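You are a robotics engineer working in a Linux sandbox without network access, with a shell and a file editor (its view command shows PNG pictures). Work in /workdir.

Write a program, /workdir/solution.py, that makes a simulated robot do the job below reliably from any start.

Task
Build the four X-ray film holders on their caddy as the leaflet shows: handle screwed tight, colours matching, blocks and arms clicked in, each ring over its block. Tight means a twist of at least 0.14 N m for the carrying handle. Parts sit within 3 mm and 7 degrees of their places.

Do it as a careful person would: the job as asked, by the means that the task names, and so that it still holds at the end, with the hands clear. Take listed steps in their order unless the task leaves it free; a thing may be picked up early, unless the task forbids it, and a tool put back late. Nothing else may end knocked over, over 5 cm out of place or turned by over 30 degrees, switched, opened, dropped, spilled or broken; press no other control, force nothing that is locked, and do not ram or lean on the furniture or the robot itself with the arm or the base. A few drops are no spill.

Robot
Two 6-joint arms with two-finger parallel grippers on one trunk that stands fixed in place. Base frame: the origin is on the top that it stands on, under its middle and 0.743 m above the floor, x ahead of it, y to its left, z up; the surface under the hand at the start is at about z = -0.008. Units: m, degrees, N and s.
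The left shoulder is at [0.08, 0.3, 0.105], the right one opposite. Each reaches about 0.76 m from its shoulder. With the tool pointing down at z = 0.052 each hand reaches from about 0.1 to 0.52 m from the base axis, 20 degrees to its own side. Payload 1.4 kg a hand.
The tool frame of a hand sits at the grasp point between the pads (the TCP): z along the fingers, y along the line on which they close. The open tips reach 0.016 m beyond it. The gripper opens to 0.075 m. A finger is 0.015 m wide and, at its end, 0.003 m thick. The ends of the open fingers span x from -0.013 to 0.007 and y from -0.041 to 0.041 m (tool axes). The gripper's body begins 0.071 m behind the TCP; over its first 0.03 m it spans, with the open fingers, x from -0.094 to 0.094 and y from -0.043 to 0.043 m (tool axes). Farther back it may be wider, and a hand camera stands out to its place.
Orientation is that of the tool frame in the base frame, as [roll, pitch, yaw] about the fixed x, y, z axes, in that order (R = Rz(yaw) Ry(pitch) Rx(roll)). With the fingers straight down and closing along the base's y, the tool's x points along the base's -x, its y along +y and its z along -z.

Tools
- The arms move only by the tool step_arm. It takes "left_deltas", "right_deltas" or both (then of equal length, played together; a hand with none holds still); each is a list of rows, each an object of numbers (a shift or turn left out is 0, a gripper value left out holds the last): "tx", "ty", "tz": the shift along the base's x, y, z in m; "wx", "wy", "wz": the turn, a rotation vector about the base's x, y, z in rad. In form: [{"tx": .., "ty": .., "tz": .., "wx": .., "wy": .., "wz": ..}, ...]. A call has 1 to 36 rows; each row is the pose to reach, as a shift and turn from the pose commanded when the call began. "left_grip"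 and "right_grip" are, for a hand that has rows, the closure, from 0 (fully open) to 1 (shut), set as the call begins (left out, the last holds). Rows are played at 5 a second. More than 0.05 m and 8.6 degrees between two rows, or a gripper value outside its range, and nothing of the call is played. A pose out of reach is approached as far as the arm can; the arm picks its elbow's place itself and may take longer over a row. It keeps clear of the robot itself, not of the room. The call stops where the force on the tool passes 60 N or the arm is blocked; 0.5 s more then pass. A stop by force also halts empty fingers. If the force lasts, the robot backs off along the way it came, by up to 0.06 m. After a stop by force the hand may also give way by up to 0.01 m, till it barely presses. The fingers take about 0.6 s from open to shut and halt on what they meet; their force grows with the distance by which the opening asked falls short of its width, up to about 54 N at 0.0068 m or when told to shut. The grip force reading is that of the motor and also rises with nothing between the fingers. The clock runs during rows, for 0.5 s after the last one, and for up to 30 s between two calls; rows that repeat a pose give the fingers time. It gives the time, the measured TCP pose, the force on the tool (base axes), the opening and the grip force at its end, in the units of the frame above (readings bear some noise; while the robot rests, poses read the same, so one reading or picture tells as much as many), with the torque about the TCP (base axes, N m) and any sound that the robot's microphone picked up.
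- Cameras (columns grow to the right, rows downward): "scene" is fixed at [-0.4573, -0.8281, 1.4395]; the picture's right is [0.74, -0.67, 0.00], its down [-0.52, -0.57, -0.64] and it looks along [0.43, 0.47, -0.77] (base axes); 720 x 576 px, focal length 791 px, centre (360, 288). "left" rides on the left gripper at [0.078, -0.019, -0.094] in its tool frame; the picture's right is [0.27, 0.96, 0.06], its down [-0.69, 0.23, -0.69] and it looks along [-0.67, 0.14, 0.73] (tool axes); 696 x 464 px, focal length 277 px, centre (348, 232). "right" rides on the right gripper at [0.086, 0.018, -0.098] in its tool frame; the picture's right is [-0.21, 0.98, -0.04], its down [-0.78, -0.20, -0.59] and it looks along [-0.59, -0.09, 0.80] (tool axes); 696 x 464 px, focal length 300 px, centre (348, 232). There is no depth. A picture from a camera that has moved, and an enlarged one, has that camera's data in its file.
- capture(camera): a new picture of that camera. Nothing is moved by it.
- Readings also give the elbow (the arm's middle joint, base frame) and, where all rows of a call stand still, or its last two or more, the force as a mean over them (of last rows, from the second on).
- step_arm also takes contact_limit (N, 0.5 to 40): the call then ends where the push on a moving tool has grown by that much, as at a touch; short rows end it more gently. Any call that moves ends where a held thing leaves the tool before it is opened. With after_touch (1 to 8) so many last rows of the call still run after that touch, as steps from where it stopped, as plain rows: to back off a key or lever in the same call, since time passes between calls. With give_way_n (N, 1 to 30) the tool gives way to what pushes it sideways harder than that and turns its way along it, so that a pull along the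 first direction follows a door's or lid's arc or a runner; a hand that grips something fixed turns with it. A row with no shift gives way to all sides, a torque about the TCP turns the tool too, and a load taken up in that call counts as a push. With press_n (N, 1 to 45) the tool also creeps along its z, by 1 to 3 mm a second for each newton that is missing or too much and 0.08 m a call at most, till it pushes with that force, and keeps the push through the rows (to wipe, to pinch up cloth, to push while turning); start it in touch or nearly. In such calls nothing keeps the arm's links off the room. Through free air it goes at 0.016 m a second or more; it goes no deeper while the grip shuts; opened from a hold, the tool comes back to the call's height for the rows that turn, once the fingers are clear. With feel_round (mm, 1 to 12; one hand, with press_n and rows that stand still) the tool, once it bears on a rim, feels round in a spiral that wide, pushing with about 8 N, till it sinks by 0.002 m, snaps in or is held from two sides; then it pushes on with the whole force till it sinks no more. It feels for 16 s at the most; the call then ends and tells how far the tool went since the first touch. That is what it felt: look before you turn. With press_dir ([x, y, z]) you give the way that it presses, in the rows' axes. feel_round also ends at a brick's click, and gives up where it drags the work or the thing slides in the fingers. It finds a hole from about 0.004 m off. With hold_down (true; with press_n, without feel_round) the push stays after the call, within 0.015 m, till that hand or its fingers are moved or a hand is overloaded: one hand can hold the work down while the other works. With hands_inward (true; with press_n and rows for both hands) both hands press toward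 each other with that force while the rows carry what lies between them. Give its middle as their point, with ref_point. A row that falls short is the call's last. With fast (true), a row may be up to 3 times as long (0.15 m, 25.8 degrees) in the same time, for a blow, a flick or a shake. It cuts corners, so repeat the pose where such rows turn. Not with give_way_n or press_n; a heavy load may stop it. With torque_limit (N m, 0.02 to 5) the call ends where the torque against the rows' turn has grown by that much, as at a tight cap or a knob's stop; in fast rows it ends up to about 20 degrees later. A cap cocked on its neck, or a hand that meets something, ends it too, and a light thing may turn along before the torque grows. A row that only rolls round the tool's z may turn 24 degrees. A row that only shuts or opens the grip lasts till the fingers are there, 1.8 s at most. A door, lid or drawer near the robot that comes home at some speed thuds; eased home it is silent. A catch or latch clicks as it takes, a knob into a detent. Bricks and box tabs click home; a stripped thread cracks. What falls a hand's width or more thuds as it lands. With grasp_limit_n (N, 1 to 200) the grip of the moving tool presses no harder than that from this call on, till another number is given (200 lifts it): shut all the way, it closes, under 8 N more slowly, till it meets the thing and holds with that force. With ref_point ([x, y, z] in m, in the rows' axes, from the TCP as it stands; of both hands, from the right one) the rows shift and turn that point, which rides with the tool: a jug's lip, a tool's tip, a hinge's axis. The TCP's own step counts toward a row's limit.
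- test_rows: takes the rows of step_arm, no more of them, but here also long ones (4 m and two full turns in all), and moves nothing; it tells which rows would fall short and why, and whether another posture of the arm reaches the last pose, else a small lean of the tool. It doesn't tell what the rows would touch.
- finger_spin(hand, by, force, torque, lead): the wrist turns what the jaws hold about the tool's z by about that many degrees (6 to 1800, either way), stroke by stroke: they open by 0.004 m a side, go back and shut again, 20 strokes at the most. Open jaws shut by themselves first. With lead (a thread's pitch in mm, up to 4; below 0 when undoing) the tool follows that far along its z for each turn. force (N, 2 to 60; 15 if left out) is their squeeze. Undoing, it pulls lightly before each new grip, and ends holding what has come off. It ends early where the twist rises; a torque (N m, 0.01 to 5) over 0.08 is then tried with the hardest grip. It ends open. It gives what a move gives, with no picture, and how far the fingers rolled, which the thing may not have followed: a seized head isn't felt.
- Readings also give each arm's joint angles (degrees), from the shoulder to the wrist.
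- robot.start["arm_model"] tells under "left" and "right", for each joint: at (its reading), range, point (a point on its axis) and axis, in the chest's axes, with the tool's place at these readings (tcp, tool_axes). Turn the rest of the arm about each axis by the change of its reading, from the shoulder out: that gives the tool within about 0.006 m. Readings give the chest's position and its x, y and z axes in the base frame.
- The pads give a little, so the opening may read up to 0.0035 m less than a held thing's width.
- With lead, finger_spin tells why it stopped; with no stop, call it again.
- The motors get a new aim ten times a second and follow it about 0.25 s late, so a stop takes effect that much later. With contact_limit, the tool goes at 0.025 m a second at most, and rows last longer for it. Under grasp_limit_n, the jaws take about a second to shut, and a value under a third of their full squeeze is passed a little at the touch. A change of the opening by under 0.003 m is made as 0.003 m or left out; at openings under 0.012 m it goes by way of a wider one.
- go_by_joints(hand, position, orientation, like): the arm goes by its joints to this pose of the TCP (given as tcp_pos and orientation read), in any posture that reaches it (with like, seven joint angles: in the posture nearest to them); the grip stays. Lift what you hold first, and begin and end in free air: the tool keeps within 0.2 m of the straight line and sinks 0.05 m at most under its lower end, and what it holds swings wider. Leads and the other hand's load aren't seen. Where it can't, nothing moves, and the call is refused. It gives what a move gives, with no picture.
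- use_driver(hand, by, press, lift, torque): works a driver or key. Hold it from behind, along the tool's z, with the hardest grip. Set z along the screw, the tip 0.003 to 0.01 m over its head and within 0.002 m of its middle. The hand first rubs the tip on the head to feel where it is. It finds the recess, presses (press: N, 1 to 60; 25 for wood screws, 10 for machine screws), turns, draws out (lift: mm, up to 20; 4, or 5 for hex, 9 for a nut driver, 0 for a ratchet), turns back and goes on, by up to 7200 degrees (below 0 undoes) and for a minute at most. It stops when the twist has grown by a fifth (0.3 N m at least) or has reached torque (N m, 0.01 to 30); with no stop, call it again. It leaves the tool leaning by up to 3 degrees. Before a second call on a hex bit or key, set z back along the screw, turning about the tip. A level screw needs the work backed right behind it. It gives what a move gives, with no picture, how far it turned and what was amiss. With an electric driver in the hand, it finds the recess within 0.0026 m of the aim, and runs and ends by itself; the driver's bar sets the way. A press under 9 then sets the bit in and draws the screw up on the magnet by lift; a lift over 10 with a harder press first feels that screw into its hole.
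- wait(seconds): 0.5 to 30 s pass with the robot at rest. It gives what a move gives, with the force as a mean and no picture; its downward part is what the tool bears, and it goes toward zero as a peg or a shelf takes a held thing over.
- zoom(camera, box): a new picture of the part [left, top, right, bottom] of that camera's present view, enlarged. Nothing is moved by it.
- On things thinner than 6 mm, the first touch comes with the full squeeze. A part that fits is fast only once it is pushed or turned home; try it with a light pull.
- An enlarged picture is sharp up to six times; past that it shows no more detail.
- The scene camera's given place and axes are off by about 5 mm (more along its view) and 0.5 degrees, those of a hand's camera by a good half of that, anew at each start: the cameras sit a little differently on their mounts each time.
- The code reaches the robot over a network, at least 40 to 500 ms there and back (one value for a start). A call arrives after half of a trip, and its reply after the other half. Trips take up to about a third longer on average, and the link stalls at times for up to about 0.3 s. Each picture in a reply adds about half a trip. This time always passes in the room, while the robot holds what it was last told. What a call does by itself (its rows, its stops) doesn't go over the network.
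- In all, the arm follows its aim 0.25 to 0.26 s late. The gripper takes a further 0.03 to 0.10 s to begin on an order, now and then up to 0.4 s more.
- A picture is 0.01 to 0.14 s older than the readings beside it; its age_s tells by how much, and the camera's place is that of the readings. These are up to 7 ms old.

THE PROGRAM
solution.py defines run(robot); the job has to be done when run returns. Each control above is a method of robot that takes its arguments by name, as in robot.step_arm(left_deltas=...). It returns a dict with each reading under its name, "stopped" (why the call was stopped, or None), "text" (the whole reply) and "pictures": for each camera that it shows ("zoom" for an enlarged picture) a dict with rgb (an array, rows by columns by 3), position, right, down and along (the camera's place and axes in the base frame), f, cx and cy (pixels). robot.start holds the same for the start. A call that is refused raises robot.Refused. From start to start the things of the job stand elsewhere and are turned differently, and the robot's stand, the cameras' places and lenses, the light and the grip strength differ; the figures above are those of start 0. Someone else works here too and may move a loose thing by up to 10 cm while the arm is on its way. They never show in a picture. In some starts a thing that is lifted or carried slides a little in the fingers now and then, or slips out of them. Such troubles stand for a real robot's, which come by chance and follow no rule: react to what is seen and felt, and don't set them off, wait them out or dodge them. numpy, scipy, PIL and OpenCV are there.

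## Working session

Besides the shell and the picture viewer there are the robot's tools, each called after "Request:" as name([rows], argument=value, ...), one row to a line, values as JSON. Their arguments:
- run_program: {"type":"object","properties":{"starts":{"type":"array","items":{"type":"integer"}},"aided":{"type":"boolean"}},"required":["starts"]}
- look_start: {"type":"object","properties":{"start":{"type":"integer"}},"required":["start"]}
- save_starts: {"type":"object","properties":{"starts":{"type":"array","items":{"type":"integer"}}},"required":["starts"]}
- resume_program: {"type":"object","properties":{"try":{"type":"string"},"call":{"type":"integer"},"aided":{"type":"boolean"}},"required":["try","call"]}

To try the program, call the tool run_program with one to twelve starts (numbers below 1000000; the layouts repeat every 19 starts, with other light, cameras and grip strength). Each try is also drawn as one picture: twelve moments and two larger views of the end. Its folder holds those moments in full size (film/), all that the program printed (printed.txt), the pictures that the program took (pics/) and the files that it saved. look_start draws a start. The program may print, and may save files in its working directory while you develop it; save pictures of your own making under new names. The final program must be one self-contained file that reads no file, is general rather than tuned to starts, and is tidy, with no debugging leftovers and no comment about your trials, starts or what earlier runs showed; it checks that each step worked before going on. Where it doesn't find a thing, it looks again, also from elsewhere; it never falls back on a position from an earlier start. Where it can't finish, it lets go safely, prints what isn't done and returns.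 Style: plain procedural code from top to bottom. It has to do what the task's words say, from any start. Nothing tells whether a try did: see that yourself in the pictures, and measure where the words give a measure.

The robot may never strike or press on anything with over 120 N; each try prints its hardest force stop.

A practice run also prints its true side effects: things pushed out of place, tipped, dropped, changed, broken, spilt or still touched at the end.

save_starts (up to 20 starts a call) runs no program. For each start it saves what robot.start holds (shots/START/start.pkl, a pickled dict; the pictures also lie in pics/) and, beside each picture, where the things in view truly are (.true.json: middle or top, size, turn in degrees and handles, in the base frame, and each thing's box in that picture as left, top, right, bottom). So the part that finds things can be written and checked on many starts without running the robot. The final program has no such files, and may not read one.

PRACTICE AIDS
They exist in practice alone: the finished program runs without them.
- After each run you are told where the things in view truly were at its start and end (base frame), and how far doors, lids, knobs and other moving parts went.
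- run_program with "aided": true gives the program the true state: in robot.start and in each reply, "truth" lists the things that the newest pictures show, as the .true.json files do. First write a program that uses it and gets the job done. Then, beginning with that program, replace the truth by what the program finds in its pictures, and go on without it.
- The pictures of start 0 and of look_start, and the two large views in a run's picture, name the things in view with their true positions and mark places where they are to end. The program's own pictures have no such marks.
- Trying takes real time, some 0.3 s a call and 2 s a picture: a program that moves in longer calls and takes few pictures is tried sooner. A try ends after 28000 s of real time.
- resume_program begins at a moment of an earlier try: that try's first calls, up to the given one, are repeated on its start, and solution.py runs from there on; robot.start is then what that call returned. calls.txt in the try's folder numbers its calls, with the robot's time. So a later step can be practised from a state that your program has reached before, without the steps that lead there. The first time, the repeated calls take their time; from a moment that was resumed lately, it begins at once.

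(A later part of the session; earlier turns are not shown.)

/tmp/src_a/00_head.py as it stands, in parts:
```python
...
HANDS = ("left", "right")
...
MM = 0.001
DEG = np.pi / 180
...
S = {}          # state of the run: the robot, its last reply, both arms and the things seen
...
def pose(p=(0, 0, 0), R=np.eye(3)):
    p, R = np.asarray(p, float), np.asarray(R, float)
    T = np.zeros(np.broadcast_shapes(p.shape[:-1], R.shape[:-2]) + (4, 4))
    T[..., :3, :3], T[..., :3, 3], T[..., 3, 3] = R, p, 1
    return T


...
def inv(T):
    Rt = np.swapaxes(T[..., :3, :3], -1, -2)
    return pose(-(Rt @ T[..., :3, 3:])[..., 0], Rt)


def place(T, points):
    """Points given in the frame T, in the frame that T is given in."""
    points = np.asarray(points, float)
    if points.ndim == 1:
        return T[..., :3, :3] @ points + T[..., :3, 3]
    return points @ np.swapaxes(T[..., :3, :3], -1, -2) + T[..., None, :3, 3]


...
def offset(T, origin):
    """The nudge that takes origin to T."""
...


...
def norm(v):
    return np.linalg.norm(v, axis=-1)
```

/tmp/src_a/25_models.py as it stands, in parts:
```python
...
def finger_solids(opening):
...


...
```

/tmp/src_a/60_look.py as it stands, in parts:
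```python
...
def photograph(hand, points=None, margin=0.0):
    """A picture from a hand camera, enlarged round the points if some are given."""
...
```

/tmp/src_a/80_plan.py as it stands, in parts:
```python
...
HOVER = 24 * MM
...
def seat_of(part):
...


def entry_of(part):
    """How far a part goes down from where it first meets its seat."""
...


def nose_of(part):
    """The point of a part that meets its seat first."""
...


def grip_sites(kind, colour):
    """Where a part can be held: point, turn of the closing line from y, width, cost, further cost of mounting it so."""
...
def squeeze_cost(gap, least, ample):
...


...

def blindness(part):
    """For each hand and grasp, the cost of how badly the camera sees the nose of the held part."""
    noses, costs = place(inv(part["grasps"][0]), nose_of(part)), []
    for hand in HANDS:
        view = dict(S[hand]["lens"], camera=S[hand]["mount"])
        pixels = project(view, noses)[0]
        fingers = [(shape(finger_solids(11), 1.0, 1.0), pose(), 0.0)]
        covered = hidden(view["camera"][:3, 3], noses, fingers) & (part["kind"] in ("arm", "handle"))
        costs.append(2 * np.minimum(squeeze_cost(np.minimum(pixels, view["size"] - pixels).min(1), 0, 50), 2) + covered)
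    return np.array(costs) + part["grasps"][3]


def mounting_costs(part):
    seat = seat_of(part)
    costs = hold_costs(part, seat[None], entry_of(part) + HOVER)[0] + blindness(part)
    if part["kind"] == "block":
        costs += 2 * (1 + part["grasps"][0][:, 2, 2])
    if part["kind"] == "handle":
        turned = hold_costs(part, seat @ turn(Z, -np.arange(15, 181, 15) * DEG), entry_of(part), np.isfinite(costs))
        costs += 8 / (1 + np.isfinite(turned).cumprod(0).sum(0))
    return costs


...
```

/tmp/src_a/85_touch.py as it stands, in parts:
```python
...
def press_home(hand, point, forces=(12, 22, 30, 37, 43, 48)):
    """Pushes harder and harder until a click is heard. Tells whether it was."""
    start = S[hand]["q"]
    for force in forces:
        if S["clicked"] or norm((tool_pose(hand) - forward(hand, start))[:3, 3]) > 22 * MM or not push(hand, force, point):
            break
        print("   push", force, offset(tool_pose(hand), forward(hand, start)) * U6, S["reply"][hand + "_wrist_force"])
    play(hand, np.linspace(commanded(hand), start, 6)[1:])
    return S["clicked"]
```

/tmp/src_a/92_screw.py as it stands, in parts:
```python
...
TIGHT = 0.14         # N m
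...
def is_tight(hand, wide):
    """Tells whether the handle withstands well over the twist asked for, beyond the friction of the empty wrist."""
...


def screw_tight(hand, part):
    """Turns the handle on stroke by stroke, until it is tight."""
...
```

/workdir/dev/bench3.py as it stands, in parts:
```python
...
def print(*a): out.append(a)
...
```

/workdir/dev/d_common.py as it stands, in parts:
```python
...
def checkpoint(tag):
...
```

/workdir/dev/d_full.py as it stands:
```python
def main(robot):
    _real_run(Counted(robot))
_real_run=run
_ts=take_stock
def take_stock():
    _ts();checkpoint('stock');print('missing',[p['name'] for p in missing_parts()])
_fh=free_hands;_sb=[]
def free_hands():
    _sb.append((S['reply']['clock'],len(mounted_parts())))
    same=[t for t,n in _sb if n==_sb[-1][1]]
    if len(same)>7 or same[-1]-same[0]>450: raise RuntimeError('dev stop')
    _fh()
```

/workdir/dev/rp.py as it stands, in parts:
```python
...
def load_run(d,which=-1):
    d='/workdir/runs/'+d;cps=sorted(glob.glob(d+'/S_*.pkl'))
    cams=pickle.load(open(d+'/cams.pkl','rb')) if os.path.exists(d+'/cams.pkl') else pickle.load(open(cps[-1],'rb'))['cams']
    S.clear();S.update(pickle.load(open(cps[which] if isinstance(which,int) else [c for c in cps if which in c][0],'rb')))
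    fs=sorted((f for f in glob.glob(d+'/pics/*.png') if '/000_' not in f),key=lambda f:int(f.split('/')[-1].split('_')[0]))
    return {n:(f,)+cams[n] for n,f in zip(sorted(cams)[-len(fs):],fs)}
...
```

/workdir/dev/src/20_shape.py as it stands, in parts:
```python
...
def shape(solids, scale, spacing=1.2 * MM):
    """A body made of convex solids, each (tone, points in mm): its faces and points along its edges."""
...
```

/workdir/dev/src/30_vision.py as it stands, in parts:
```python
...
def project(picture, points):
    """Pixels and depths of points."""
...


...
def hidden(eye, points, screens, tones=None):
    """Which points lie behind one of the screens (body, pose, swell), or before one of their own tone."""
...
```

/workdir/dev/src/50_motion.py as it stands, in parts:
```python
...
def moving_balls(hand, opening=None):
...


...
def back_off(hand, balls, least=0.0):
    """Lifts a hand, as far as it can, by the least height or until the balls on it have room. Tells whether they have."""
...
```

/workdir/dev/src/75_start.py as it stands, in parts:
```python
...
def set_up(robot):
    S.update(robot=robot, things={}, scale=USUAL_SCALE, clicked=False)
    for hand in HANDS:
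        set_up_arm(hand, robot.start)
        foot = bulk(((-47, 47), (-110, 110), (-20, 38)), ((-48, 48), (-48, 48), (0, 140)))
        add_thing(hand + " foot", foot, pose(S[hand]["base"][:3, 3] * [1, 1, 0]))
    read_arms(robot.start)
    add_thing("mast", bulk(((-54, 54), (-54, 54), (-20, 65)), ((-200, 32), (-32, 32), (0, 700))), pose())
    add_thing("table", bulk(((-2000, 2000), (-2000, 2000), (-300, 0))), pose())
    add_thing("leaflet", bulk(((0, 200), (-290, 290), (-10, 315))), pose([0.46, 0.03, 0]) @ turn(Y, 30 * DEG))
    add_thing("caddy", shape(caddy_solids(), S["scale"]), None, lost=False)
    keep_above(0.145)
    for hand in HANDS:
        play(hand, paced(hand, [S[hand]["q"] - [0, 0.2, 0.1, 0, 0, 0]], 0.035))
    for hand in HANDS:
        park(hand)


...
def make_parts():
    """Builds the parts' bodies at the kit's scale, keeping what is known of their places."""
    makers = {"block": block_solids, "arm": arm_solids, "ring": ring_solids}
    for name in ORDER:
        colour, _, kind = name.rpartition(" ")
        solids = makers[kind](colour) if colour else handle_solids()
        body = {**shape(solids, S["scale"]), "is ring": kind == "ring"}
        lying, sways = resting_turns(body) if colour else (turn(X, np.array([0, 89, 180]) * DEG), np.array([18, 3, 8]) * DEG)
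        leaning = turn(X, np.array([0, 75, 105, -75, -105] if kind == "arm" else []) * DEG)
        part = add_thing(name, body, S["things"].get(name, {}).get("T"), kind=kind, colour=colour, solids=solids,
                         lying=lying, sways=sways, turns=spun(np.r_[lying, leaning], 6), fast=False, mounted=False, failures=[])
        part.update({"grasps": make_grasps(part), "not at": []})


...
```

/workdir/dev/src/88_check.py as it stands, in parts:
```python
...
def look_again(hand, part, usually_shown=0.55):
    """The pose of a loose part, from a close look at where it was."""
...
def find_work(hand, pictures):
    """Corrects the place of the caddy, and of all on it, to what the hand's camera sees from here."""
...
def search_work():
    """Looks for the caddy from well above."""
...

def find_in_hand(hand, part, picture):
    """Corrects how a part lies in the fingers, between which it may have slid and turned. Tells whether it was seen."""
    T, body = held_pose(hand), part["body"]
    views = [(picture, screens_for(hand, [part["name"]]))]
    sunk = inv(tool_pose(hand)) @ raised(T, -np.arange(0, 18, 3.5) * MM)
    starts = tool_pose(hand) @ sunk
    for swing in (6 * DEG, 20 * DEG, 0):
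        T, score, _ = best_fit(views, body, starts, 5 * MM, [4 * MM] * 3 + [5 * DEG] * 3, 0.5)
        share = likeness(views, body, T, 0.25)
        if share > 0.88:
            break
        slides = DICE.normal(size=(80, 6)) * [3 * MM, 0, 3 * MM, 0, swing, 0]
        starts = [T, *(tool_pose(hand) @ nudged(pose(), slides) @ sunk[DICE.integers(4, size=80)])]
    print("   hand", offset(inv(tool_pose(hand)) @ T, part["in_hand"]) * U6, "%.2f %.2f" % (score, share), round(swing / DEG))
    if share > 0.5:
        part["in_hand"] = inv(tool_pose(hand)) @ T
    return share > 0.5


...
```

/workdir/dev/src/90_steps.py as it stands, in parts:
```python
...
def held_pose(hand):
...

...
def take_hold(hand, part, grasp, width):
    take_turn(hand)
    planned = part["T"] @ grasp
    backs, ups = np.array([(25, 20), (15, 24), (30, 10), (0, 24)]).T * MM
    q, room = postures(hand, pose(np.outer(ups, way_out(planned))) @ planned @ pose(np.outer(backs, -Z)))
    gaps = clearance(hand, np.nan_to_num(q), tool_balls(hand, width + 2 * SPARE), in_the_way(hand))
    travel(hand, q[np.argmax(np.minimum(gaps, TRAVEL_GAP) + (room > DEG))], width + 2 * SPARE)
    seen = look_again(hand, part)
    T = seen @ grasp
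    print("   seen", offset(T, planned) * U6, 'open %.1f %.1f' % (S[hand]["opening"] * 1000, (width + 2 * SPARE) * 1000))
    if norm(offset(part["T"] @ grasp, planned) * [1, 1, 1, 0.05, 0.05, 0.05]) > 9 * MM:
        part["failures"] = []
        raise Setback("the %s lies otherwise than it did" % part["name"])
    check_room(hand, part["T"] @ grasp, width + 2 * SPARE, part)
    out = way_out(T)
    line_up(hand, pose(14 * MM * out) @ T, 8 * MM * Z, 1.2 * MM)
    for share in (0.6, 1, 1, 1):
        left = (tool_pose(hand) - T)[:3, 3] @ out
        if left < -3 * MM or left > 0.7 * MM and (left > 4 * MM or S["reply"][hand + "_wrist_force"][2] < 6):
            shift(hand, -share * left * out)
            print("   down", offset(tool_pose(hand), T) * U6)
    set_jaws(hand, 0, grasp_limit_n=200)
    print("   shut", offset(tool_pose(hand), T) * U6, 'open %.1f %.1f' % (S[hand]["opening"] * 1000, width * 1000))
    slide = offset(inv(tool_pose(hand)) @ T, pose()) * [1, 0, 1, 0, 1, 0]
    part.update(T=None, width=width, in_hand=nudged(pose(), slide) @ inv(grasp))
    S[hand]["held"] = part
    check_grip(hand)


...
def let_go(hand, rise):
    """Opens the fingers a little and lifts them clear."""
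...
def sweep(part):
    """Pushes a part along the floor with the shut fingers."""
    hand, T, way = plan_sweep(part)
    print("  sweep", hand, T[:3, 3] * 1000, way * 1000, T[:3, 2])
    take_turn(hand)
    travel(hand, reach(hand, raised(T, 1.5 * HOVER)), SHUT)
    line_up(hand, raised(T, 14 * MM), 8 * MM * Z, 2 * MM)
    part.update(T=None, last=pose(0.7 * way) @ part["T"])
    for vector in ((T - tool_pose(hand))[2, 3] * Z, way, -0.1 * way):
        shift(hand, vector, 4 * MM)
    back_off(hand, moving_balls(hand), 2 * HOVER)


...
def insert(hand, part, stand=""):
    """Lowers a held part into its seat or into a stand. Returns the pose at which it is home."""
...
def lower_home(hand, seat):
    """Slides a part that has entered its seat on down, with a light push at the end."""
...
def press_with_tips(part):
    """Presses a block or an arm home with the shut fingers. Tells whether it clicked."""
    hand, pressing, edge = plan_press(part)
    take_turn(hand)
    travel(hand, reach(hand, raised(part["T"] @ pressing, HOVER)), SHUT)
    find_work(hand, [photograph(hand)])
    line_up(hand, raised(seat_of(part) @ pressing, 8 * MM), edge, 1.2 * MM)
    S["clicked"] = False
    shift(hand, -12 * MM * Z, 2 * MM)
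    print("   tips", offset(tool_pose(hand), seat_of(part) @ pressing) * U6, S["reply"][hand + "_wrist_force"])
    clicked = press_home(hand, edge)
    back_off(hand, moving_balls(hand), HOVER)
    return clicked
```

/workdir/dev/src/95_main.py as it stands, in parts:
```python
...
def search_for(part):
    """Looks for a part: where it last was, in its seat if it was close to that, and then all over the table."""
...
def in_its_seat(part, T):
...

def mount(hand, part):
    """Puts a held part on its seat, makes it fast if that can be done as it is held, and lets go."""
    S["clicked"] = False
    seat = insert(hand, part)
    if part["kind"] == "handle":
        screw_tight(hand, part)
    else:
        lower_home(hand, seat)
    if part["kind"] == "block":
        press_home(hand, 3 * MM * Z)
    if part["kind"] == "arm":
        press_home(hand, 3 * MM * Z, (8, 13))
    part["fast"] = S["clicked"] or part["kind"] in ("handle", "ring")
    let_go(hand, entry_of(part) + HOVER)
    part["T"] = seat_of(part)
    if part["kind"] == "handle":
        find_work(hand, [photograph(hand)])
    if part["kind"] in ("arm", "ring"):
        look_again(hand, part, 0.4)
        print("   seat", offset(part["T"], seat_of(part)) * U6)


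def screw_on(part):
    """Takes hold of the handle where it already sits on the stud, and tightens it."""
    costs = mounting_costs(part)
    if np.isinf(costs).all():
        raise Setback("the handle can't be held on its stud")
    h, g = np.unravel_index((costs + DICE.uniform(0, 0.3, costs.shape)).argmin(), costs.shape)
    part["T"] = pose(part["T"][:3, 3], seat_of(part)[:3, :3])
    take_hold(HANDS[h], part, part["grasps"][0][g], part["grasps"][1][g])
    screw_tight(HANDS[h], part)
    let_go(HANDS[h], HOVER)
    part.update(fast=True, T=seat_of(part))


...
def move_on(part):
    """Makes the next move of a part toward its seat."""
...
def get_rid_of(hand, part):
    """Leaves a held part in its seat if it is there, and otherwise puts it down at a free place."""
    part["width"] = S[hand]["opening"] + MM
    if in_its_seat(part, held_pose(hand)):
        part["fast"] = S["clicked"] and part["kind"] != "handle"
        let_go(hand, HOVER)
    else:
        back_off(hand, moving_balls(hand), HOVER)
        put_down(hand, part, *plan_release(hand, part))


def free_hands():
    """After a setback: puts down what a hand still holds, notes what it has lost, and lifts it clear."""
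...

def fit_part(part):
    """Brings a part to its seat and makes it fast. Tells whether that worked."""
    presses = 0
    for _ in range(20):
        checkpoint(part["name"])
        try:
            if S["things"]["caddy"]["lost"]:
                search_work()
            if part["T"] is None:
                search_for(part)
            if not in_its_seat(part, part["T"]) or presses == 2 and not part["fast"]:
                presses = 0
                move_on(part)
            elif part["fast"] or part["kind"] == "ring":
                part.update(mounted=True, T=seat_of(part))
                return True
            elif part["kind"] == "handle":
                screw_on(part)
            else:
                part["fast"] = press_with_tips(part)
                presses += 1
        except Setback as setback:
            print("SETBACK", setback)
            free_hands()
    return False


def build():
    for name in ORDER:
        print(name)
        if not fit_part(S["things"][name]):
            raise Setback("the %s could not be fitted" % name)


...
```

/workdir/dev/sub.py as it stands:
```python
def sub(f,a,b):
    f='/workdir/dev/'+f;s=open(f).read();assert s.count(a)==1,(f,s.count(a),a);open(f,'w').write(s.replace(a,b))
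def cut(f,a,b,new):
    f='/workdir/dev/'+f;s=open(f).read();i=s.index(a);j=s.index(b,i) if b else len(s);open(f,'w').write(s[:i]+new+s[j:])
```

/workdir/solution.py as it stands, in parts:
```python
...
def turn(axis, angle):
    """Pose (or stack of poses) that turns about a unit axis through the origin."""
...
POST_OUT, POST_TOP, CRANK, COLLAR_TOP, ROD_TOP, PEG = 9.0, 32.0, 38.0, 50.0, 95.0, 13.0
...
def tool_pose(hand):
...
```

```bash
cd /workdir/dev; ./sb 029
```

```text
# 029_start10 1436 1178 631 
 !! {'stopped': 'stopped in row 5 (left hand): torque grew by amount asked; commanded p @154
 !! {'stopped in row 5 (left hand)': 'torque grew by amount asked; commanded pose is no @154
 tight 1342 0.48 @163
 S:green block is not seen in fingers @205
 S:there is no room for hand at green arm @422
# 029_start11 1595 1378 649 
 !! {'stopped': 'stopped in row 19 (left hand): torque grew by amount asked; commanded @139
 !! {'stopped in row 19 (left hand)': 'torque grew by amount asked; commanded pose is n @139
 tight 1380 0.57 @150
 S:no clear way for left arm @380,454
# 029_start13 1823 1608 749 
 missing ['handle'] @106
 !! {'stopped': 'stopped in row 9 (left hand): torque grew by amount asked; commanded p @137
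 !! {'stopped in row 9 (left hand)': 'torque grew by amount asked; commanded pose is no @137
 !! {'stopped': 'stopped in row 4 (left hand): torque grew by amount asked; commanded p @195
 !! {'stopped in row 4 (left hand)': 'torque grew by amount asked; commanded pose is no @195
 !! {'stopped': 'stopped in row 3 (left hand): torque grew by amount asked; commanded p @241
 !! {'stopped in row 3 (left hand)': 'torque grew by amount asked; commanded pose is no @241
 tight 1418 0.76 @254
 S:yellow block lies otherwise than it did @323,325
 S:blue block lies otherwise than it did @367
# 029_start14 1720 1422 614 
 !! {'stopped': 'stopped in row 20 (left hand): torque grew by amount asked; commanded p @88
 !! {'stopped in row 20 (left hand)': 'torque grew by amount asked; commanded pose is no @88
 !! {'stopped': 'stopped in row 18 (left hand): torque grew by amount asked; commanded @124
 !! {'stopped in row 18 (left hand)': 'torque grew by amount asked; commanded pose is n @124
 tight 1230 0.45 @136
 !! row 2 (row 2: arm would meet robot's body; short by 0.005 m and 1.0 degrees) @188
 !! row 1 (row 1: arm would meet robot's body; short by 0.005 m and 1.0 degrees) @189
 !! row 1 (row 1: arm would meet robot's body; short by 0.004 m and 1.0 degrees) @190
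 !! row 1 (row 1: arm would meet robot's body; short by 0.003 m and 1.0 degrees) @191
 !! row 4 (row 4: joint 6 at its end (1 is at shoulder); short by 0.007 m and 1.0 degre @192
 !! row 1 (row 1: joint 6 at its end (1 is at shoulder); short by 0.017 m and 2.0 degre @196
 S:left arm did not get where it was sent @198
 S:blue block lies otherwise than it did @261
 S:red arm lies otherwise than it did @443
# 029_start15 
 !! {'stopped': 'stopped in row 17 (left hand): torque grew by amount asked; commanded @102
 !! {'stopped in row 17 (left hand)': 'torque grew by amount asked; commanded pose is n @102
 !! {'stopped': 'stopped in row 18 (left hand): torque grew by amount asked; commanded @145
 !! {'stopped in row 18 (left hand)': 'torque grew by amount asked; commanded pose is n @145
 tight 1140 0.66 @154
 S:blue block lies otherwise than it did @264
 S:there is no room for hand at yellow arm @296
 S:blue arm lies otherwise than it did @364
 S:caddy is not where it was @393,417,447
 S:blue arm is not where it was @514
 S:blue arm was not found @559
 S:caddy is not where it was @585
 !! {'heard': 'pop, pop'} @587
 left arm did not get where it was sent @588
 !! {'stopped': 'stopped in row 25 (left hand): held thing left tool; commanded pose is @590
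 !! {'stopped in row 25 (left hand)': 'held thing left tool; commanded pose is now meas @590
 left arm did not get where it was sent @591
 S:caddy was not found @604
 len(same)>7 or same[-1]-same[0]>450: raise RuntimeError('dev stop') @if
 dev stop @RuntimeError:
# 029_start16 1559 1291 703 
 !! {'stopped': 'stopped in row 18 (left hand): torque grew by amount asked; commanded @145
 !! {'stopped in row 18 (left hand)': 'torque grew by amount asked; commanded pose is n @145
 tight 1065 0.43 @156
 S:blue block is not where it was @258
 S:there is no room for hand at blue arm @337
 S:red ring did not go in @670
# 029_start18 
 missing ['handle'] @105
 S:handle was not found @160,208,264,315
 len(same)>7 or same[-1]-same[0]>450: raise RuntimeError('dev stop') @if
 dev stop @RuntimeError:
# 029_start4 1487 1226 642 
 !! {'stopped': 'stopped in row 20 (left hand): torque grew by amount asked; commanded p @88
 !! {'stopped in row 20 (left hand)': 'torque grew by amount asked; commanded pose is no @88
 !! {'stopped': 'stopped in row 8 (left hand): torque grew by amount asked; commanded p @122
 !! {'stopped in row 8 (left hand)': 'torque grew by amount asked; commanded pose is no @122
 tight 1237 0.57 @131
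 S:blue block lies otherwise than it did @248
# 029_start7 1633 1398 733 
 missing ['blue ring', 'green ring'] @117
 !! {'stopped': 'stopped in row 6 (left hand): torque grew by amount asked; commanded p @193
 !! {'stopped in row 6 (left hand)': 'torque grew by amount asked; commanded pose is no @193
 tight 1462 0.45 @204
 S:no clear way for right arm @363
 S:red arm lies otherwise than it did @525
 S:yellow ring is not where it was @626
# 029_start8 1834 1543 684 
 missing ['handle'] @106
 !! {'stopped': 'stopped in row 23 (left hand): torque grew by amount asked; commanded @163
 !! {'stopped in row 23 (left hand)': 'torque grew by amount asked; commanded pose is n @163
 tight 1132 0.52 @172
 S:blue block lies otherwise than it did @286
# 029_start9 1773 1540 780 
 missing ['yellow ring'] @120
 !! {'stopped': 'stopped in row 14 (left hand): torque grew by amount asked; commanded @141
 !! {'stopped in row 14 (left hand)': 'torque grew by amount asked; commanded pose is n @141
 !! {'stopped': 'stopped in row 6 (left hand): torque grew by amount asked; commanded p @202
 !! {'stopped in row 6 (left hand)': 'torque grew by amount asked; commanded pose is no @202
 tight 1222 0.45 @212
 S:blue block lies otherwise than it did @303
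 S:no clear way for left arm @436
 !! {'stopped': 'stopped in row 9 (left hand): held thing left tool; commanded pose is @575
 !! {'stopped in row 9 (left hand)': 'held thing left tool; commanded pose is now measu @575
 S:left arm did not get where it was sent @576
 S:blue ring lies otherwise than it did @697,699
```

```bash
cd /workdir/dev; cat > t4.py <<'EOF'
exec(open('rp.py').read())
P=load_run('029_start15','stock');make_parts()
for name in ('handle','blue block','blue arm','blue ring'):
  part=S['things'][name];G,w,c,m=part['grasps']
  k=np.flatnonzero((c+m<0.05)&(G[:,2,2]<-0.25))[:19 if name!='x' else 0]
  lean=-np.arcsin(G[k,2,0])/DEG;k=k[np.argsort(lean)][::2];print(name,np.sort(lean)[::2].round())
  for hand in HANDS:
    view=dict(S[hand]['lens'],camera=S[hand]['mount'])
    for d in (0,50):
        px=project(view,place(inv(G[k]),nose_of(part)-d*MM*Z))[0];print('   ',hand,d,np.minimum(px,view['size']-px).min(1).round(),'row',px[:,1].round()[[0,-1]])
EOF
python3 t4.py; grep -h ' plan ' ../runs/029_start*/log.txt | grep -E 'SEAT|stand' | sed -E 's/.*>([+-][0-9]+) .*/\1/' | sort -n | uniq -c | tr -s ' \n' ' '
```

```text
handle [-60. -45. -30. -15.   0.  15.  30.  45.  60.  75.]
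    left 0 [ 187.  224.  204.  167.  128.   85.   37.  -19.  -89. -179.] row [ 277. -179.]
    left 50 [ 179.  222.  199.  155.  107.   52.  -17. -111. -261. -572.] row [ 285. -572.]
    right 0 [ 203.  229.  196.  163.  127.   88.   44.   -8.  -72. -151.] row [ 261. -151.]
    right 50 [ 195.  230.  192.  151.  107.   55.  -10. -100. -244. -549.] row [ 269. -549.]
blue block [-60. -45. -30. -15.   0.  15.  30.  45.  60.  75.]
    left 0 [218. 206. 194. 183. 174. 167. 162. 161. 163. 171.] row [218. 171.]
    left 50 [220. 217. 190. 163. 135. 107.  79.  52.  30.  17.] row [244.  17.]
    right 0 [211. 200. 190. 180. 172. 166. 162. 161. 164. 171.] row [211. 171.]
    right 50 [231. 209. 185. 160. 135. 109.  84.  61.  42.  33.] row [233.  33.]
blue arm [-60. -45. -30. -15.   0.  15.  30.  45.  60.  75.]
    left 0 [232. 221. 211. 201. 191. 182. 175. 171. 169. 170.] row [232. 170.]
    left 50 [209. 229. 202. 176. 149. 122.  95.  69.  46.  30.] row [255.  30.]
    right 0 [223. 214. 205. 196. 187. 180. 174. 170. 168. 170.] row [223. 170.]
    right 50 [221. 220. 196. 172. 148. 123.  99.  76.  56.  43.] row [243.  43.]
blue ring [-60. -45. -30. -15.   0.  15.  30.  45.  60.  75.]
    left 0 [222. 218. 214. 210. 206. 203. 201. 200. 199. 200.] row [222. 200.]
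    left 50 [214. 227. 204. 181. 159. 136. 115.  96.  81.  74.] row [250.  74.]
    right 0 [216. 212. 208. 205. 202. 199. 197. 196. 196. 197.] row [216. 197.]
    right 50 [226. 218. 198. 177. 157. 137. 118. 101.  89.  84.] row [238.  84.]
 5 -60 26 -52 7 -45 6 -30 2 -23 6 -22 8 -15 2 -8 1 -7 10 +0 17 +15 12 +22 14 +23 14 +30 6 +37 1 +38 5 +45 1 +52 1 +53 2 +60 2 +67 4 +68 14 +7 14 +8 5 -0 
```

```bash
cd /workdir/dev; python3 - <<'EOF'
from sub import *
f='src/80_plan.py'
cut(f,'def blindness(part):','def mounting_costs','''def blindness(part):
    """For each hand and grasp, the cost of how badly the camera sees the nose of the held part and the work under it."""
    under = {"handle": -50, "block": 35, "arm": 50, "ring": 70}[part["kind"]] * MM
    points, costs = place(inv(part["grasps"][0]), nose_of(part) - np.outer([0, under], Z)), []
    fingers = [(shape(finger_solids(11), 1.0, 1.0), pose(), 0.0)]
    for hand in HANDS:
        view = dict(S[hand]["lens"], camera=S[hand]["mount"])
        pixels = project(view, points)[0]
        nose, work = np.minimum(pixels, view["size"] - pixels).min(-1).T
        covered = hidden(view["camera"][:3, 3], points[:, 0], fingers) & (part["kind"] in ("arm", "handle"))
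        costs.append(np.minimum(2 * squeeze_cost(nose, 0, 50) + 4 * squeeze_cost(work, 30, 110), 5) + covered)
    return np.array(costs) + part["grasps"][3]


''')
sub('src/90_steps.py','''np.array([(25, 20), (15, 24), (30, 10), (0, 24)]).T * MM''','''np.array([(25, 20), (15, 24), (30, 10), (0, 24), (20, 45), (10, 65)]).T * MM''')
f='src/95_main.py'
cut(f,'def mount(hand, part):','def screw_on','''def mount(hand, part):
    """Puts a held part on its seat, makes it fast if that can be done as it is held, and lets go."""
    seat = insert(hand, part)
    if part["kind"] == "handle":
        screw_tight(hand, part)
    else:
        lower_home(hand, seat)
    if part["kind"] == "block":
        press_home(hand, 3 * MM * Z)
    if part["kind"] == "arm":
        press_home(hand, 3 * MM * Z, (8, 13))
    let_go(hand, entry_of(part) + HOVER)
    part["T"] = seat_of(part)
    if part["kind"] == "handle":
        find_work(hand, [photograph(hand)])
    elif part["kind"] != "block" and not is_fast(part):
        look_again(hand, part, 0.4)
        print("   seat", offset(part["T"], seat_of(part)) * U6)


''')
sub(f,'''def mount(hand, part):''','''def is_fast(part):
    """Whether the part in work has been screwed tight or has clicked in."""
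    return S["tight"] if part["kind"] == "handle" else S["clicked"] and part["kind"] != "ring"


def mount(hand, part):''')
sub(f,'''    let_go(HANDS[h], HOVER)
    part.update(fast=True, T=seat_of(part))
''','''    let_go(HANDS[h], HOVER)
''')
sub(f,'''    if in_its_seat(part, held_pose(hand)):
        part["fast"] = S["clicked"] and part["kind"] != "handle"
''','''    if is_fast(part) or in_its_seat(part, held_pose(hand)):
''')
cut(f,'def fit_part(part):','def build','''def fit_part(part):
    """Brings a part to its seat and makes it fast. Tells whether that worked."""
    presses, S["clicked"] = 0, False
    for _ in range(20):
        checkpoint(part["name"])
        try:
            if is_fast(part):
                part.update(mounted=True, T=seat_of(part))
            if S["things"]["caddy"]["lost"]:
                search_work()
            if part["mounted"]:
                return True
            if part["T"] is None:
                search_for(part)
            if not in_its_seat(part, part["T"]) or presses == 2:
                presses = 0
                move_on(part)
            elif part["kind"] == "ring":
                part.update(mounted=True, T=seat_of(part))
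            elif part["kind"] == "handle":
                screw_on(part)
            else:
                press_with_tips(part)
                presses += 1
        except Setback as setback:
            print("SETBACK", setback)
            free_hands()
    return False


''')
f='src/90_steps.py'
sub(f,''' with the shut fingers. Tells whether it clicked."""''',''' with the shut fingers."""''')
sub(f,'''    S["clicked"] = False
''','')
sub(f,'''    clicked = press_home(hand, edge)
    back_off(hand, moving_balls(hand), HOVER)
    return clicked
''','''    press_home(hand, edge)
    back_off(hand, moving_balls(hand), HOVER)
''')
f='src/85_touch.py'
sub(f,''' until a click is heard. Tells whether it was."""''',''' until a click is heard."""''')
sub(f,'''    return S["clicked"]
''','')
sub('src/75_start.py',' fast=False,','')
sub('src/75_start.py','clicked=False)','clicked=False, tight=False)')
EOF
cat src/92_screw.py; grep -n "fast\|clicked" src/*.py | grep -v '"""' | cut -c1-150
```

```text
# ---------------------------------------------------------------- screwing

STROKE_STEP = 7.5 * DEG
KNOB_SPARE = 8 * MM
TIGHT = 0.14         # N m
SCREW_PUSH = 5       # N


def round_stud(T, angles):
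    stud = pose(S["things"]["caddy"]["T"][:3, 3])
    return stud @ turn(Z, angles) @ inv(stud) @ T


def free_arc(hand, T, step, count=32):
    """The postures through which the open hand can swing round the stud from a pose, in so many steps at most."""
    q, room = postures(hand, round_stud(T, step * np.arange(count + 1)))
    balls = tool_balls(hand, S[hand]["held"]["width"] + 2 * KNOB_SPARE)
    gaps = clearance(hand, np.nan_to_num(q), balls, in_the_way(hand, ["handle"]))
    return q[:1 + ((room > 3 * DEG) & (gaps > 6 * MM))[1:].cumprod().sum()]


def led(hand, q, force):
    """Commands that take the arm along postures against its friction while it pushes down."""
    leads = DEAD_BAND * np.clip(np.diff(q, axis=0) / (0.3 * DEG), -1, 1)
    return [posture + lead + strain(hand, posture, force, np.zeros(3)) for posture, lead in zip(q[1:], leads)]


def creep(hand, opening, count, limit=np.inf):
    """Turns on in small steps, until the twist passes the limit. Returns the twists that were read."""
    twists = []
    set_jaws(hand, opening, grasp_limit_n=200)
    for aim in led(hand, free_arc(hand, tool_pose(hand), -2 * DEG, count), 0 if opening else SCREW_PUSH):
        if max(twists, default=0) > limit or not play(hand, [aim] * 3):
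            break
        twists.append(S["reply"][hand + "_torque"][2])
    print("   twist", twists, limit)
    return np.array(twists)


def is_tight(hand, wide):
    """Tells whether the handle withstands well over the twist asked for, beyond the friction of the empty wrist."""
    play(hand, [S[hand]["q"]] * 2)
    friction = creep(hand, wide, 3).max(initial=0.15)
    twists = creep(hand, 0, 16, friction + 1.8 * TIGHT) - friction
    return (twists > 1.8 * TIGHT).any() or (twists > 1.1 * TIGHT).sum() > 5


def screw_tight(hand, part):
    """Turns the handle on stroke by stroke, until it is tight."""
    T, wide, turned = tool_pose(hand), part["width"] + 2 * KNOB_SPARE, 0.0
    for _ in range(36):
        set_jaws(hand, 0, grasp_limit_n=36)
        check_grip(hand)
        q = free_arc(hand, T, -STROKE_STEP)
        ran_free = len(q) < 2 or play(hand, led(hand, q, SCREW_PUSH), torque_limit=1.2 * TIGHT)
        print("   stroke", effort(q, S[hand]["q"]).argmin(), len(q) - 1, round(turned / DEG), S["reply"][hand + "_torque"][2], S["reply"][hand + "_wrist_force"], S[hand]["opening"])
        if (not ran_free or S["reply"][hand + "_torque"][2] > 1.4 * TIGHT) and is_tight(hand, wide):
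            print("   tight", round(turned / DEG), S["reply"][hand + "_torque"][2])
            return
        steps = effort(q, S[hand]["q"]).argmin()
        turned += steps * STROKE_STEP
        if turned > 2600 * DEG:
            break
        play(hand, [S[hand]["q"]] * 2, wide)
        T = pose(place(on_caddy(0, 0, KNOB), 1.5 * MM * Z), forward(hand, q[steps])[:3, :3]) @ pose(-KNOB_PINCH * MM)
        q = free_arc(hand, T, STROKE_STEP)
        play(hand, [q[0], *led(hand, q, 0)])
        T = forward(hand, q[-1])
        if abs(T[2, 3] - tool_pose(hand)[2, 3]) > 2 * MM:
            shift(hand, (T[2, 3] - tool_pose(hand)[2, 3]) * Z)
    raise Setback("the handle did not get tight")


src/50_motion.py:7:    S["clicked"] |= any(word in (reply.get("heard") or "") for word in ("snap", "click"))
src/75_start.py:9:    S.update(robot=robot, things={}, scale=USUAL_SCALE, clicked=False, tight=False)
src/85_touch.py:72:        if S["clicked"] or norm((tool_pose(hand) - forward(hand, start))[:3, 3]) > 22 * MM or not push(hand, force, point):
src/95_main.py:36:def is_fast(part):
src/95_main.py:38:    return S["tight"] if part["kind"] == "handle" else S["clicked"] and part["kind"] != "ring"
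src/95_main.py:56:    elif part["kind"] != "block" and not is_fast(part):
src/95_main.py:112:    if is_fast(part) or in_its_seat(part, held_pose(hand)):
src/95_main.py:138:    presses, S["clicked"] = 0, False
src/95_main.py:142:            if is_fast(part):
```

```bash
cd /workdir/dev; python3 - <<'EOF'
from sub import *
sub('src/92_screw.py','''        if (not ran_free or S["reply"][hand + "_torque"][2] > 1.4 * TIGHT) and is_tight(hand, wide):
''','''        S["tight"] = (not ran_free or S["reply"][hand + "_torque"][2] > 1.4 * TIGHT) and is_tight(hand, wide)
        if S["tight"]:
''')
EOF
./mk d_full.py; ./lg 029_start10 190 212 | grep -v -E '^[0-9]+ line' | cut -c1-130; echo; ./lg 029_start10 412 428 | grep -v -E '^[0-9]+ line'| cut -c1-130
```

```text
191 hand [-1.12 -0.11 0.21 4.21 -2.61 1.17] 0.64 1.00 6
191 work [-0.99 0.93 0.55 0.03 -0.01 0.02] 0.96
195 work [ 0.86 -0.81 0.11 0.02 -0. -0.05] 0.96
195 miss [-1.43 0.44 8.82] [ 0.01 0.12 -0.08]
200 work [-0.02 0.16 0.14 0.02 0. 0.03] 0.96
200 miss [ 0. -0.02 8.76] [-0.05 0.13 0.04]
201 in [ 0.15 0.03 2.78 0.1 0.06 -0.02] [-2.3, 0.1, 3.8]
205 hand [-2.5 -0.25 2.84 -0.45 -0.04 0.58] 0.20 0.33 0
205 SETBACK the green block is not seen in the fingers
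208 hand [-0.34 -0.23 0.54 -3.08 0.01 -1.63] 1.00 1.00 6
210 put [ 0.12 -0.75 2.53 0.09 -0.22 0.17]

412 hand [ 0.03 -0.08 0.05 -0.05 -0.11 -0.14] 0.99 0.99 6
412 work [ 0.28 0.23 -0.01 -0.01 -0.02 0.1 ] 0.98
412 miss [-0.69 -0.2 12.95] [0.33 0.24 0.04]
413 in [-0.28 -0.28 0.18 0.33 0.12 0.12] [4.3, -1.1, 4.7]
414 !! {'heard': 'snap'}
414 push 8 [-0.43 1.3 -2.43 0.15 0.23 0.11] [2.0, -0.1, 6.0]
419 fit ['blue arm'] 0.96 0.00 [404.9 156.81 43.1 ] up [ 0. -0. 1.]
419 seat [-0.71 -0.64 0.4 0.01 -0.04 -0.52]
419 green arm
419 plan right w11 lean +37>-52 stand 2 [0.9 3.7|0.4 0.3]
422 fit ['green arm'] 0.88 0.00 [ 483.01 -308.54 -1.48] up [-0.07 1. -0. ]
422 seen [ 0.05 -0.64 -3.11 0.24 -0.26 0.11] open 19.2 19.5
422 SETBACK there is no room for the hand at the green arm
422 plan right w11 lean +37>-52 stand 2 [2.3 4.0|0.9 0.3]
424 fit ['green arm'] 0.89 0.00 [ 483.1 -308.07 -1.56] up [-0.07 1. -0. ]
424 seen [ 0.13 0.41 -0.08 0. 0.01 0.06] open 19.2 19.5
427 down [ 0.3 -0.4 6.63 -0.03 -0.32 -0.11]
428 down [ 0.71 -0.42 2.24 -0.03 -0.35 -0.16]
```

```bash
cd /workdir/dev; ./show 3 0.6 029_start10 190 199 204r; grep -h -E ' in \[' ../runs/029_start*/log.txt | wc -l; for d in ../runs/029_start*; do awk '$4=="handle"&&NF==4{k="handle"} NF==5&&($5=="block"||$5=="arm"||$5=="ring"){k=$5} $4=="in"{gsub(/[][,]/," ");if(k=="block")printf "%.1f/%.0f ",$7,$13}' $d/log.txt; echo -n "| "; done
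```

```text
168
3.3/4 2.8/4 1.2/4 0.5/4 1.1/4 1.3/6 | 1.3/4 1.0/7 0.5/5 1.6/3 | -0.4/4 -0.2/3 0.0/4 -1.0/4 | 0.8/6 0.7/5 0.7/5 0.0/4 | 0.5/3 0.8/7 1.2/5 1.1/4 | -0.3/4 1.3/5 0.7/3 1.2/4 | | 1.0/5 1.4/5 0.4/5 0.6/3 | 1.1/6 1.6/2 0.4/6 1.4/3 | 0.8/4 1.1/2 0.5/4 1.3/5 | 1.1/2 -0.2/3 1.0/4 0.4/5 | 
```

View /tmp/m.png

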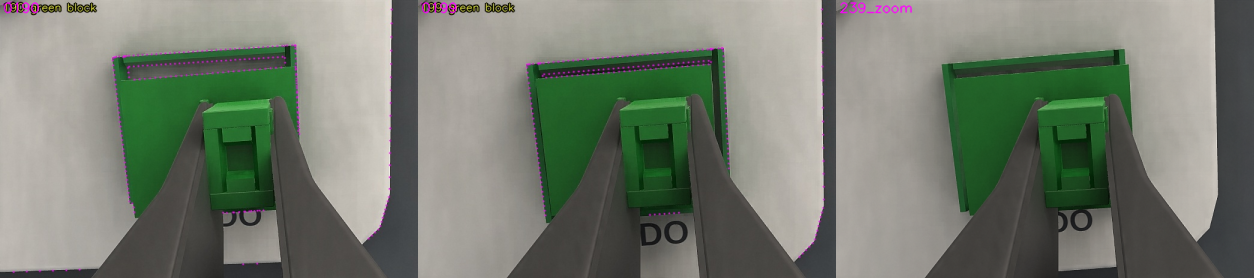

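```bash
cd /workdir/dev; ./lg 029_start16 590 703 | grep -E '^[0-9]+ (plan|in|hand|SETB|low|seat|put|shut)' | cut -c1-110 | awk '$2!="hand" || !(h++%2)'
```

```text
594 shut [-3.15 -1.01 3.32 -0.03 0.32 0.21] open 12.7 13.2
599 hand [ 0.38 2.79 1.17 1.14 1.01 -0.75] 0.95 0.95 6
605 in [ 0.77 -4.65 42.64 -0.97 -0.51 0.89] [2.0, 0.8, 7.4]
609 hand [-0.11 0.73 0.27 0.9 0.44 -0.86] 0.93 0.93 6
617 hand [ 0. 0.79 0.07 0.83 0.16 -0.81] 0.90 0.90 6
621 in [ 2.67 -3.67 43.2 -1.47 -0.43 -2.84] [3.0, 1.2, 10.0]
625 hand [ 0.01 0.01 0.02 0.01 0.03 -0.19] 0.94 0.94 6
630 in [ 2.91 -3.47 42.89 -1.84 -0.79 -0.54] [3.4, 2.3, 9.0]
634 hand [-0.21 0.29 0.45 0.31 0.63 -0.38] 0.94 0.94 6
642 hand [ 0.34 0.78 -0.62 0.84 -0.69 -0.79] 0.91 0.91 6
647 in [ 0.6 -3.6 42.77 -1.52 -0.96 -1.26] [3.1, 2.6, 9.9]
651 hand [ 0.23 0.74 -0.24 0.23 -0.41 -1.03] 0.93 0.93 6
655 in [ 0.49 -1.99 42.55 -2.51 -0.65 0.83] [3.4, 0.7, 9.4]
659 hand [ 0.04 -0.7 -0.17 -0.41 -0.22 0.73] 0.92 0.92 6
665 hand [ 0.02 -0.01 -0.09 0.15 -0.02 0.03] 0.91 0.91 6
669 in [ 2.78 -4.7 42.88 -0.91 -0.55 -3.84] [2.6, 3.6, 10.5]
670 SETBACK the red ring did not go in
673 hand [-0.08 -1.31 0.22 -2.03 0.03 0.77] 0.95 0.95 6
675 put [-1.9 -0.46 1.81 -0.14 0.17 -0.16]
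678 plan right w14 lean +23>+22 SEAT [0.4 0.3|0.2 0.1]
687 shut [-0.57 1.33 1.51 0.86 0.25 -0.02] open 12.2 13.2
697 hand [-0.02 0.01 0.01 0.02 -0.01 0.01] 0.99 0.99 6
698 in [ 0.6 -0.25 26.8 -0.14 0.11 0.1 ] [0.8, 1.3, 0.0]
699 low [ 0.57 0.06 0.72 0.09 0.1 -0.1 ] [2.7, 4.3, 2.4]
703 seat [ 0.58 0.77 0. 2.05 -0.15 0.09]
```

```bash
cd /workdir/dev; ./lg 029_start16 583 605 | cut -c1-120 | grep -v ' line '; ./show 2 0.9 029_start16 603 619
```

```text
586 fit ['green ring'] 0.96 0.00 [ 259.07 -126.74 90.26] up [0.04 0. 1. ]
586 seat [ 0.16 -0.67 0.42 -2.52 0.35 0.19]
586 red ring
586 plan left w14 lean -23>-22 SEAT [0.1 0.2|0.1 0.1]
589 fit ['red ring'] 0.97 0.00 [264.03 286.64 -0.82] up [-0.01 0. 1. ]
589 seen [-0.86 0.19 -0.34 0.26 -0.24 0.13] open 22.5 22.2
591 down [-0.85 0.39 5.75 0.12 -0.28 0.07]
592 down [-1.26 0.21 3.53 0.07 -0.24 0.08]
593 down [-1.25 0.2 3.43 0.17 -0.23 -0.04]
594 shut [-3.15 -1.01 3.32 -0.03 0.32 0.21] open 12.7 13.2
599 hand [ 0.38 2.79 1.17 1.14 1.01 -0.75] 0.95 0.95 6
599 work [-0.67 -0.46 0.09 -0.03 0. 0.02] 0.84
604 hand [ 0.27 0.32 -0.43 -0.17 -0.71 -0.97] 0.94 0.94 6
604 work [ 0.04 0.21 -0.07 -0.02 0.01 -0.01] 0.82
604 miss [-0.41 -0.64 46.36] [0.97 0.38 0.95]
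605 in [ 0.77 -4.65 42.64 -0.97 -0.51 0.89] [2.0, 0.8, 7.4]
```

View /tmp/m.png

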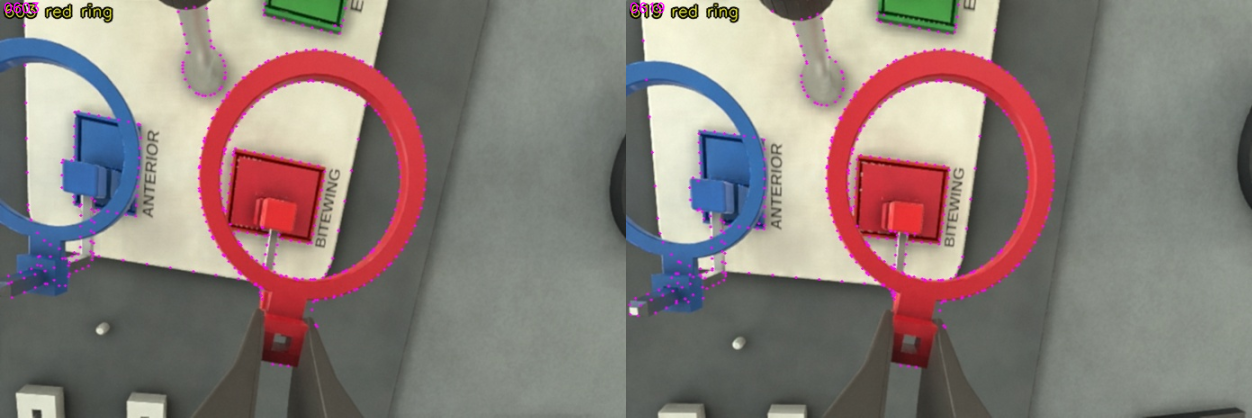

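```bash
cd /workdir/dev; cat > t5.py <<'EOF'
exec(open('rp.py').read())
for d in sorted(glob.glob('/workdir/runs/029*'))+sorted(glob.glob('/workdir/runs/028*'))[:0]:
    cams=pickle.load(open(d+'/cams.pkl','rb'));ns=sorted(cams);out={'left':[],'right':[]}
    for a,b in zip(ns,ns[1:]+[None]):
        h=cams[a][4]
        if h and (b is None or not cams[b][4]) and cams[ns[ns.index(a)-1]][4]:
            T=h[1];k=h[0].split()[-1]
            sites=[np.array(s[0])*MM*.98 for s in grip_sites(k,'red')];p=place(T,np.array(sites));y=p[norm(p).argmin(),1]*1000
            out[cams[a][0]].append('%s%+.1f'%(k[0],y))
    print(d[-7:],'L',' '.join(out['left']),' R',' '.join(out['right']))
EOF
python3 t5.py; sed -n 1,74p src/65_calib.py
```

```text
start10 L h-0.5 b+0.5 a-0.2 a+1.4 a+0.8 a-0.6 a+1.4 r+0.2 r+0.2 r+0.7  R b+1.9 b-0.4 b+0.0 b-0.2 a-1.3 a-1.4 r-0.1
start11 L h-0.3 b+0.0 b+0.7 a-1.8 a+0.1 a+1.9 a-1.7 a+0.3 a+1.9 a+1.9 r+0.0 r+0.2  R b-0.6 b-1.2 a+0.6 r-0.4 r-0.4
start13 L h-0.4 b+0.1 b-0.1 b+0.2 a-1.2  R b-0.3 a-1.4 a-1.5 a+0.5 a-1.5 a-1.7 a-1.5 r-0.6 r-0.3 r-0.3 r-0.3
start14 L h-0.1 b+0.5 b+2.4 b+1.0 a+1.2 r+0.3 r+0.3  R b-0.6 a+0.1 a-1.3 a-1.2 a-0.4 a+0.4 a-0.4 r-0.4 r-0.3
start15 L h-0.2 b+0.5 b-0.1 b+0.5 a+0.4 a+0.5 a+0.5 a+0.5 a+0.5 a+0.1  R b-0.4 a-0.3
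start16 L h+0.1 b-0.0 a-0.7 a-0.9 a+0.7 a+1.0 a+1.1 r+0.2 r+2.0  R b-0.1 b-0.6 b-0.4 a-0.9 a-1.1 a+0.1 r-0.0 r+0.1 r+0.0
start18 L   R 
_start4 L h+0.1 b+0.3 b+0.8 b+0.9 a+0.1 a+1.2 a+1.3 r+1.1 r+0.5  R b-0.5 a-1.1 a-1.1 a-0.5 a+0.2 a-0.4 r-0.5 r-0.4
_start7 L h-0.4 b+0.2 b+0.3 a-0.2 a+0.4 a+0.4 a+0.3 a+0.4 r-0.1 r-0.0  R b-0.1 b-0.7 a-0.5 a-0.5 a-0.5 r-0.2 r-0.2
_start8 L h-0.5 b+0.5 b+0.4 b+0.2 a-0.2 a+0.5 a+0.7 a+0.8 a+0.8 r+0.2 r+0.2 r+0.2  R b-0.3 a-1.0 a-0.9 r-0.3
_start9 L h-0.2 b+0.1 b+0.2 b+0.2 a+0.1 a+0.3 a+0.3 r+0.1 r+0.4  R b-0.2 a+0.0 a+0.0 a-0.5 a-0.4 a-0.1 r-0.2 r-0.3
# ---------------------------------------------------------------- calibration

# Rows: nudge of the arm's foot, nudge of the camera, joint offsets, joint give per metre of lever.
ARM_USUAL = np.array([[0, 0, -MM, 0, -0.85 * DEG, 0], [0] * 6, [0, 0, 0.5 * DEG, 0, 0, 0],
                      np.array([0, -1.6, 0.2, -3, -3, 0]) * DEG])
ARM_DOUBT = np.array([[10 * MM, 3 * MM, 2 * MM, 0.3 * DEG, 0.5 * DEG, 0], [2 * MM, 2 * MM, 4 * MM] + [0.3 * DEG] * 3,
                      np.array([0.6, 0.4, 0.5, 2.5, 1.2, 2]) * DEG, np.array([0, 0.5, 0.8, 1.1, 2, 0.5]) * DEG])
USUAL_SCALE, SCALE_DOUBT = 0.97, 0.04


def whitening(information, shift, swing):
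    """The matrix that turns a pose's error into independent errors of size one."""
    spread = np.linalg.inv(information + np.eye(6)) + np.diag(np.repeat([shift, swing], 3) ** 2)
    return np.linalg.inv(np.linalg.cholesky(spread))


def set_arm_errors(hand, values):
    foot, camera, offsets, give = ARM_USUAL + ARM_DOUBT * values.reshape(4, 6)
    arm = S[hand]
    arm.update(base=nudged(arm["nominal base"], foot), mount=nudged(arm["nominal mount"], camera),
               offsets=offsets, give=give)


def set_up_arm(hand, start):
    """Reads the arm's build, and finds its fingers in the first picture."""
    model, shot = start["arm_model"][hand], start["pictures"][hand]
    foot = pose(np.add(start["chest position"], [*model["point"][0][:2], model["point"][1][2]]))
    limits = np.sort(angles_of(hand, np.array(model["range"]).T), 0)
    useful = np.array([[-125, -180, -62, -180, -75, -180], [125, 180, 180, 180, 75, 180]]) * DEG
    S[hand] = {"nominal base": foot, "base": foot, "limits": np.clip(limits, *useful), "held": None,
               "ends": limits + [[0.3 * DEG], [-0.3 * DEG]], "heading": np.zeros(6), "adrift": True}
    motors = read_joints(hand, start)
    picture = prepared(shot, inv(pose_as_read(hand, motors)) @ camera_pose(shot))
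    fingers = shape(finger_solids(start[hand + "_opening"] / MM), 1.0)
    fits = [fit([(picture, [])], fingers, pose(shift * MM), 5 * MM, [3 * MM] * 3 + [0.003] * 3, pose())
            for shift in np.array([(0, 0, 0), (3, 0, 3), (-3, 0, -3), (0, 4, 0), (0, -4, 0)])]
    T, share, information = max(fits, key=lambda found: found[1])
    S[hand].update({"nominal mount": picture["camera"], "command": motors,
                    "lens": {key: picture[key] for key in ("f", "centre", "size")},
                    "fingers seen": (inv(picture["camera"]) @ T, whitening(information * (share > 0.85), 0.4 * MM, 0.1))})
    set_arm_errors(hand, np.zeros(24))


def sighting(hand, picture, T, information):
    arm = S[hand]
    return dict(hand=hand, motors=arm["motors"] - BACKLASH * arm["heading"], scale=S["scale"],
                seen=inv(picture["camera"]) @ T, weights=whitening(information, 0.35 * MM, 0.07 * DEG))


def calibrate(sightings, caddy):
    """Sets both arms' errors so that all sightings agree. Returns the caddy's pose, the kit's scale and the worst misfit."""
    def caddy_and_scale(values):
        return nudged(caddy, np.r_[values[48:51], 0, 0, values[51]]), USUAL_SCALE + SCALE_DOUBT * values[52]

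    def misfits(values):
        T, scale = caddy_and_scale(values)
        rows = [values]
        for hand, errors in zip(HANDS, values[:48].reshape(2, 24)):
            set_arm_errors(hand, errors)
            seen, weights = S[hand]["fingers seen"]
            rows.append(weights @ offset(S[hand]["mount"] @ seen, pose()))
            own = [s for s in sightings if s["hand"] == hand]
            if own:
                motors, seen, weights, scales = (np.array([s[k] for s in own]) for k in ("motors", "seen", "weights", "scale"))
                seen[:, :3, 3] *= scale / scales[:, None]
                found = forward(hand, motors + slip(hand, motors)) @ S[hand]["mount"] @ seen
                rows.append(np.einsum("nij,nj->ni", weights, offset(found, T)).ravel())
        return np.concatenate(rows)

    values = least_squares(misfits, np.zeros(53), method="lm", xtol=1e-5).x
    worst = np.abs(misfits(values)).max()
    return (*caddy_and_scale(values), worst)
```

```bash
cd /workdir/dev; python3 - <<'EOF'
from sub import *
f='src/88_check.py'
sub(f,'''def find_in_hand(hand, part, picture):''','''def centred(in_hand):
    """A held ring turned about its axis, which its outline hardly tells, until its collar lies midway between the fingers."""
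    if abs(in_hand[1, 1]) < 0.9 or norm(in_hand[:3, 3]) > 25 * MM:
        return in_hand
    radius = (POST_OUT + CRANK) * S["scale"] * MM
    aside = in_hand[1, 3] - np.clip(in_hand[1, 3], -0.4 * MM, 0.4 * MM)
    return in_hand @ pose(-radius * X) @ turn(Z, -aside / radius / in_hand[1, 1]) @ pose(radius * X)


def find_in_hand(hand, part, picture):''')
sub(f,'''        part["in_hand"] = inv(tool_pose(hand)) @ T
''','''        in_hand = inv(tool_pose(hand)) @ T
        part["in_hand"] = centred(in_hand) if part["kind"] == "ring" else in_hand
''')
EOF
./mk d_full.py; python3 -m pyflakes /workdir/solution.py 2>/dev/null | head; python3 -c "
exec(open('/workdir/dev/dv.py').read())
S['scale']=1
for f in (0,1):
    T=pose([0,.003,.01])@turn(Z,f*np.pi)@turn(Y,2.7);print(centred(T)[:3,3]*1000)"
```

```text
[ 0.06  0.4  10.03]
[-0.06  0.4  10.03]
```

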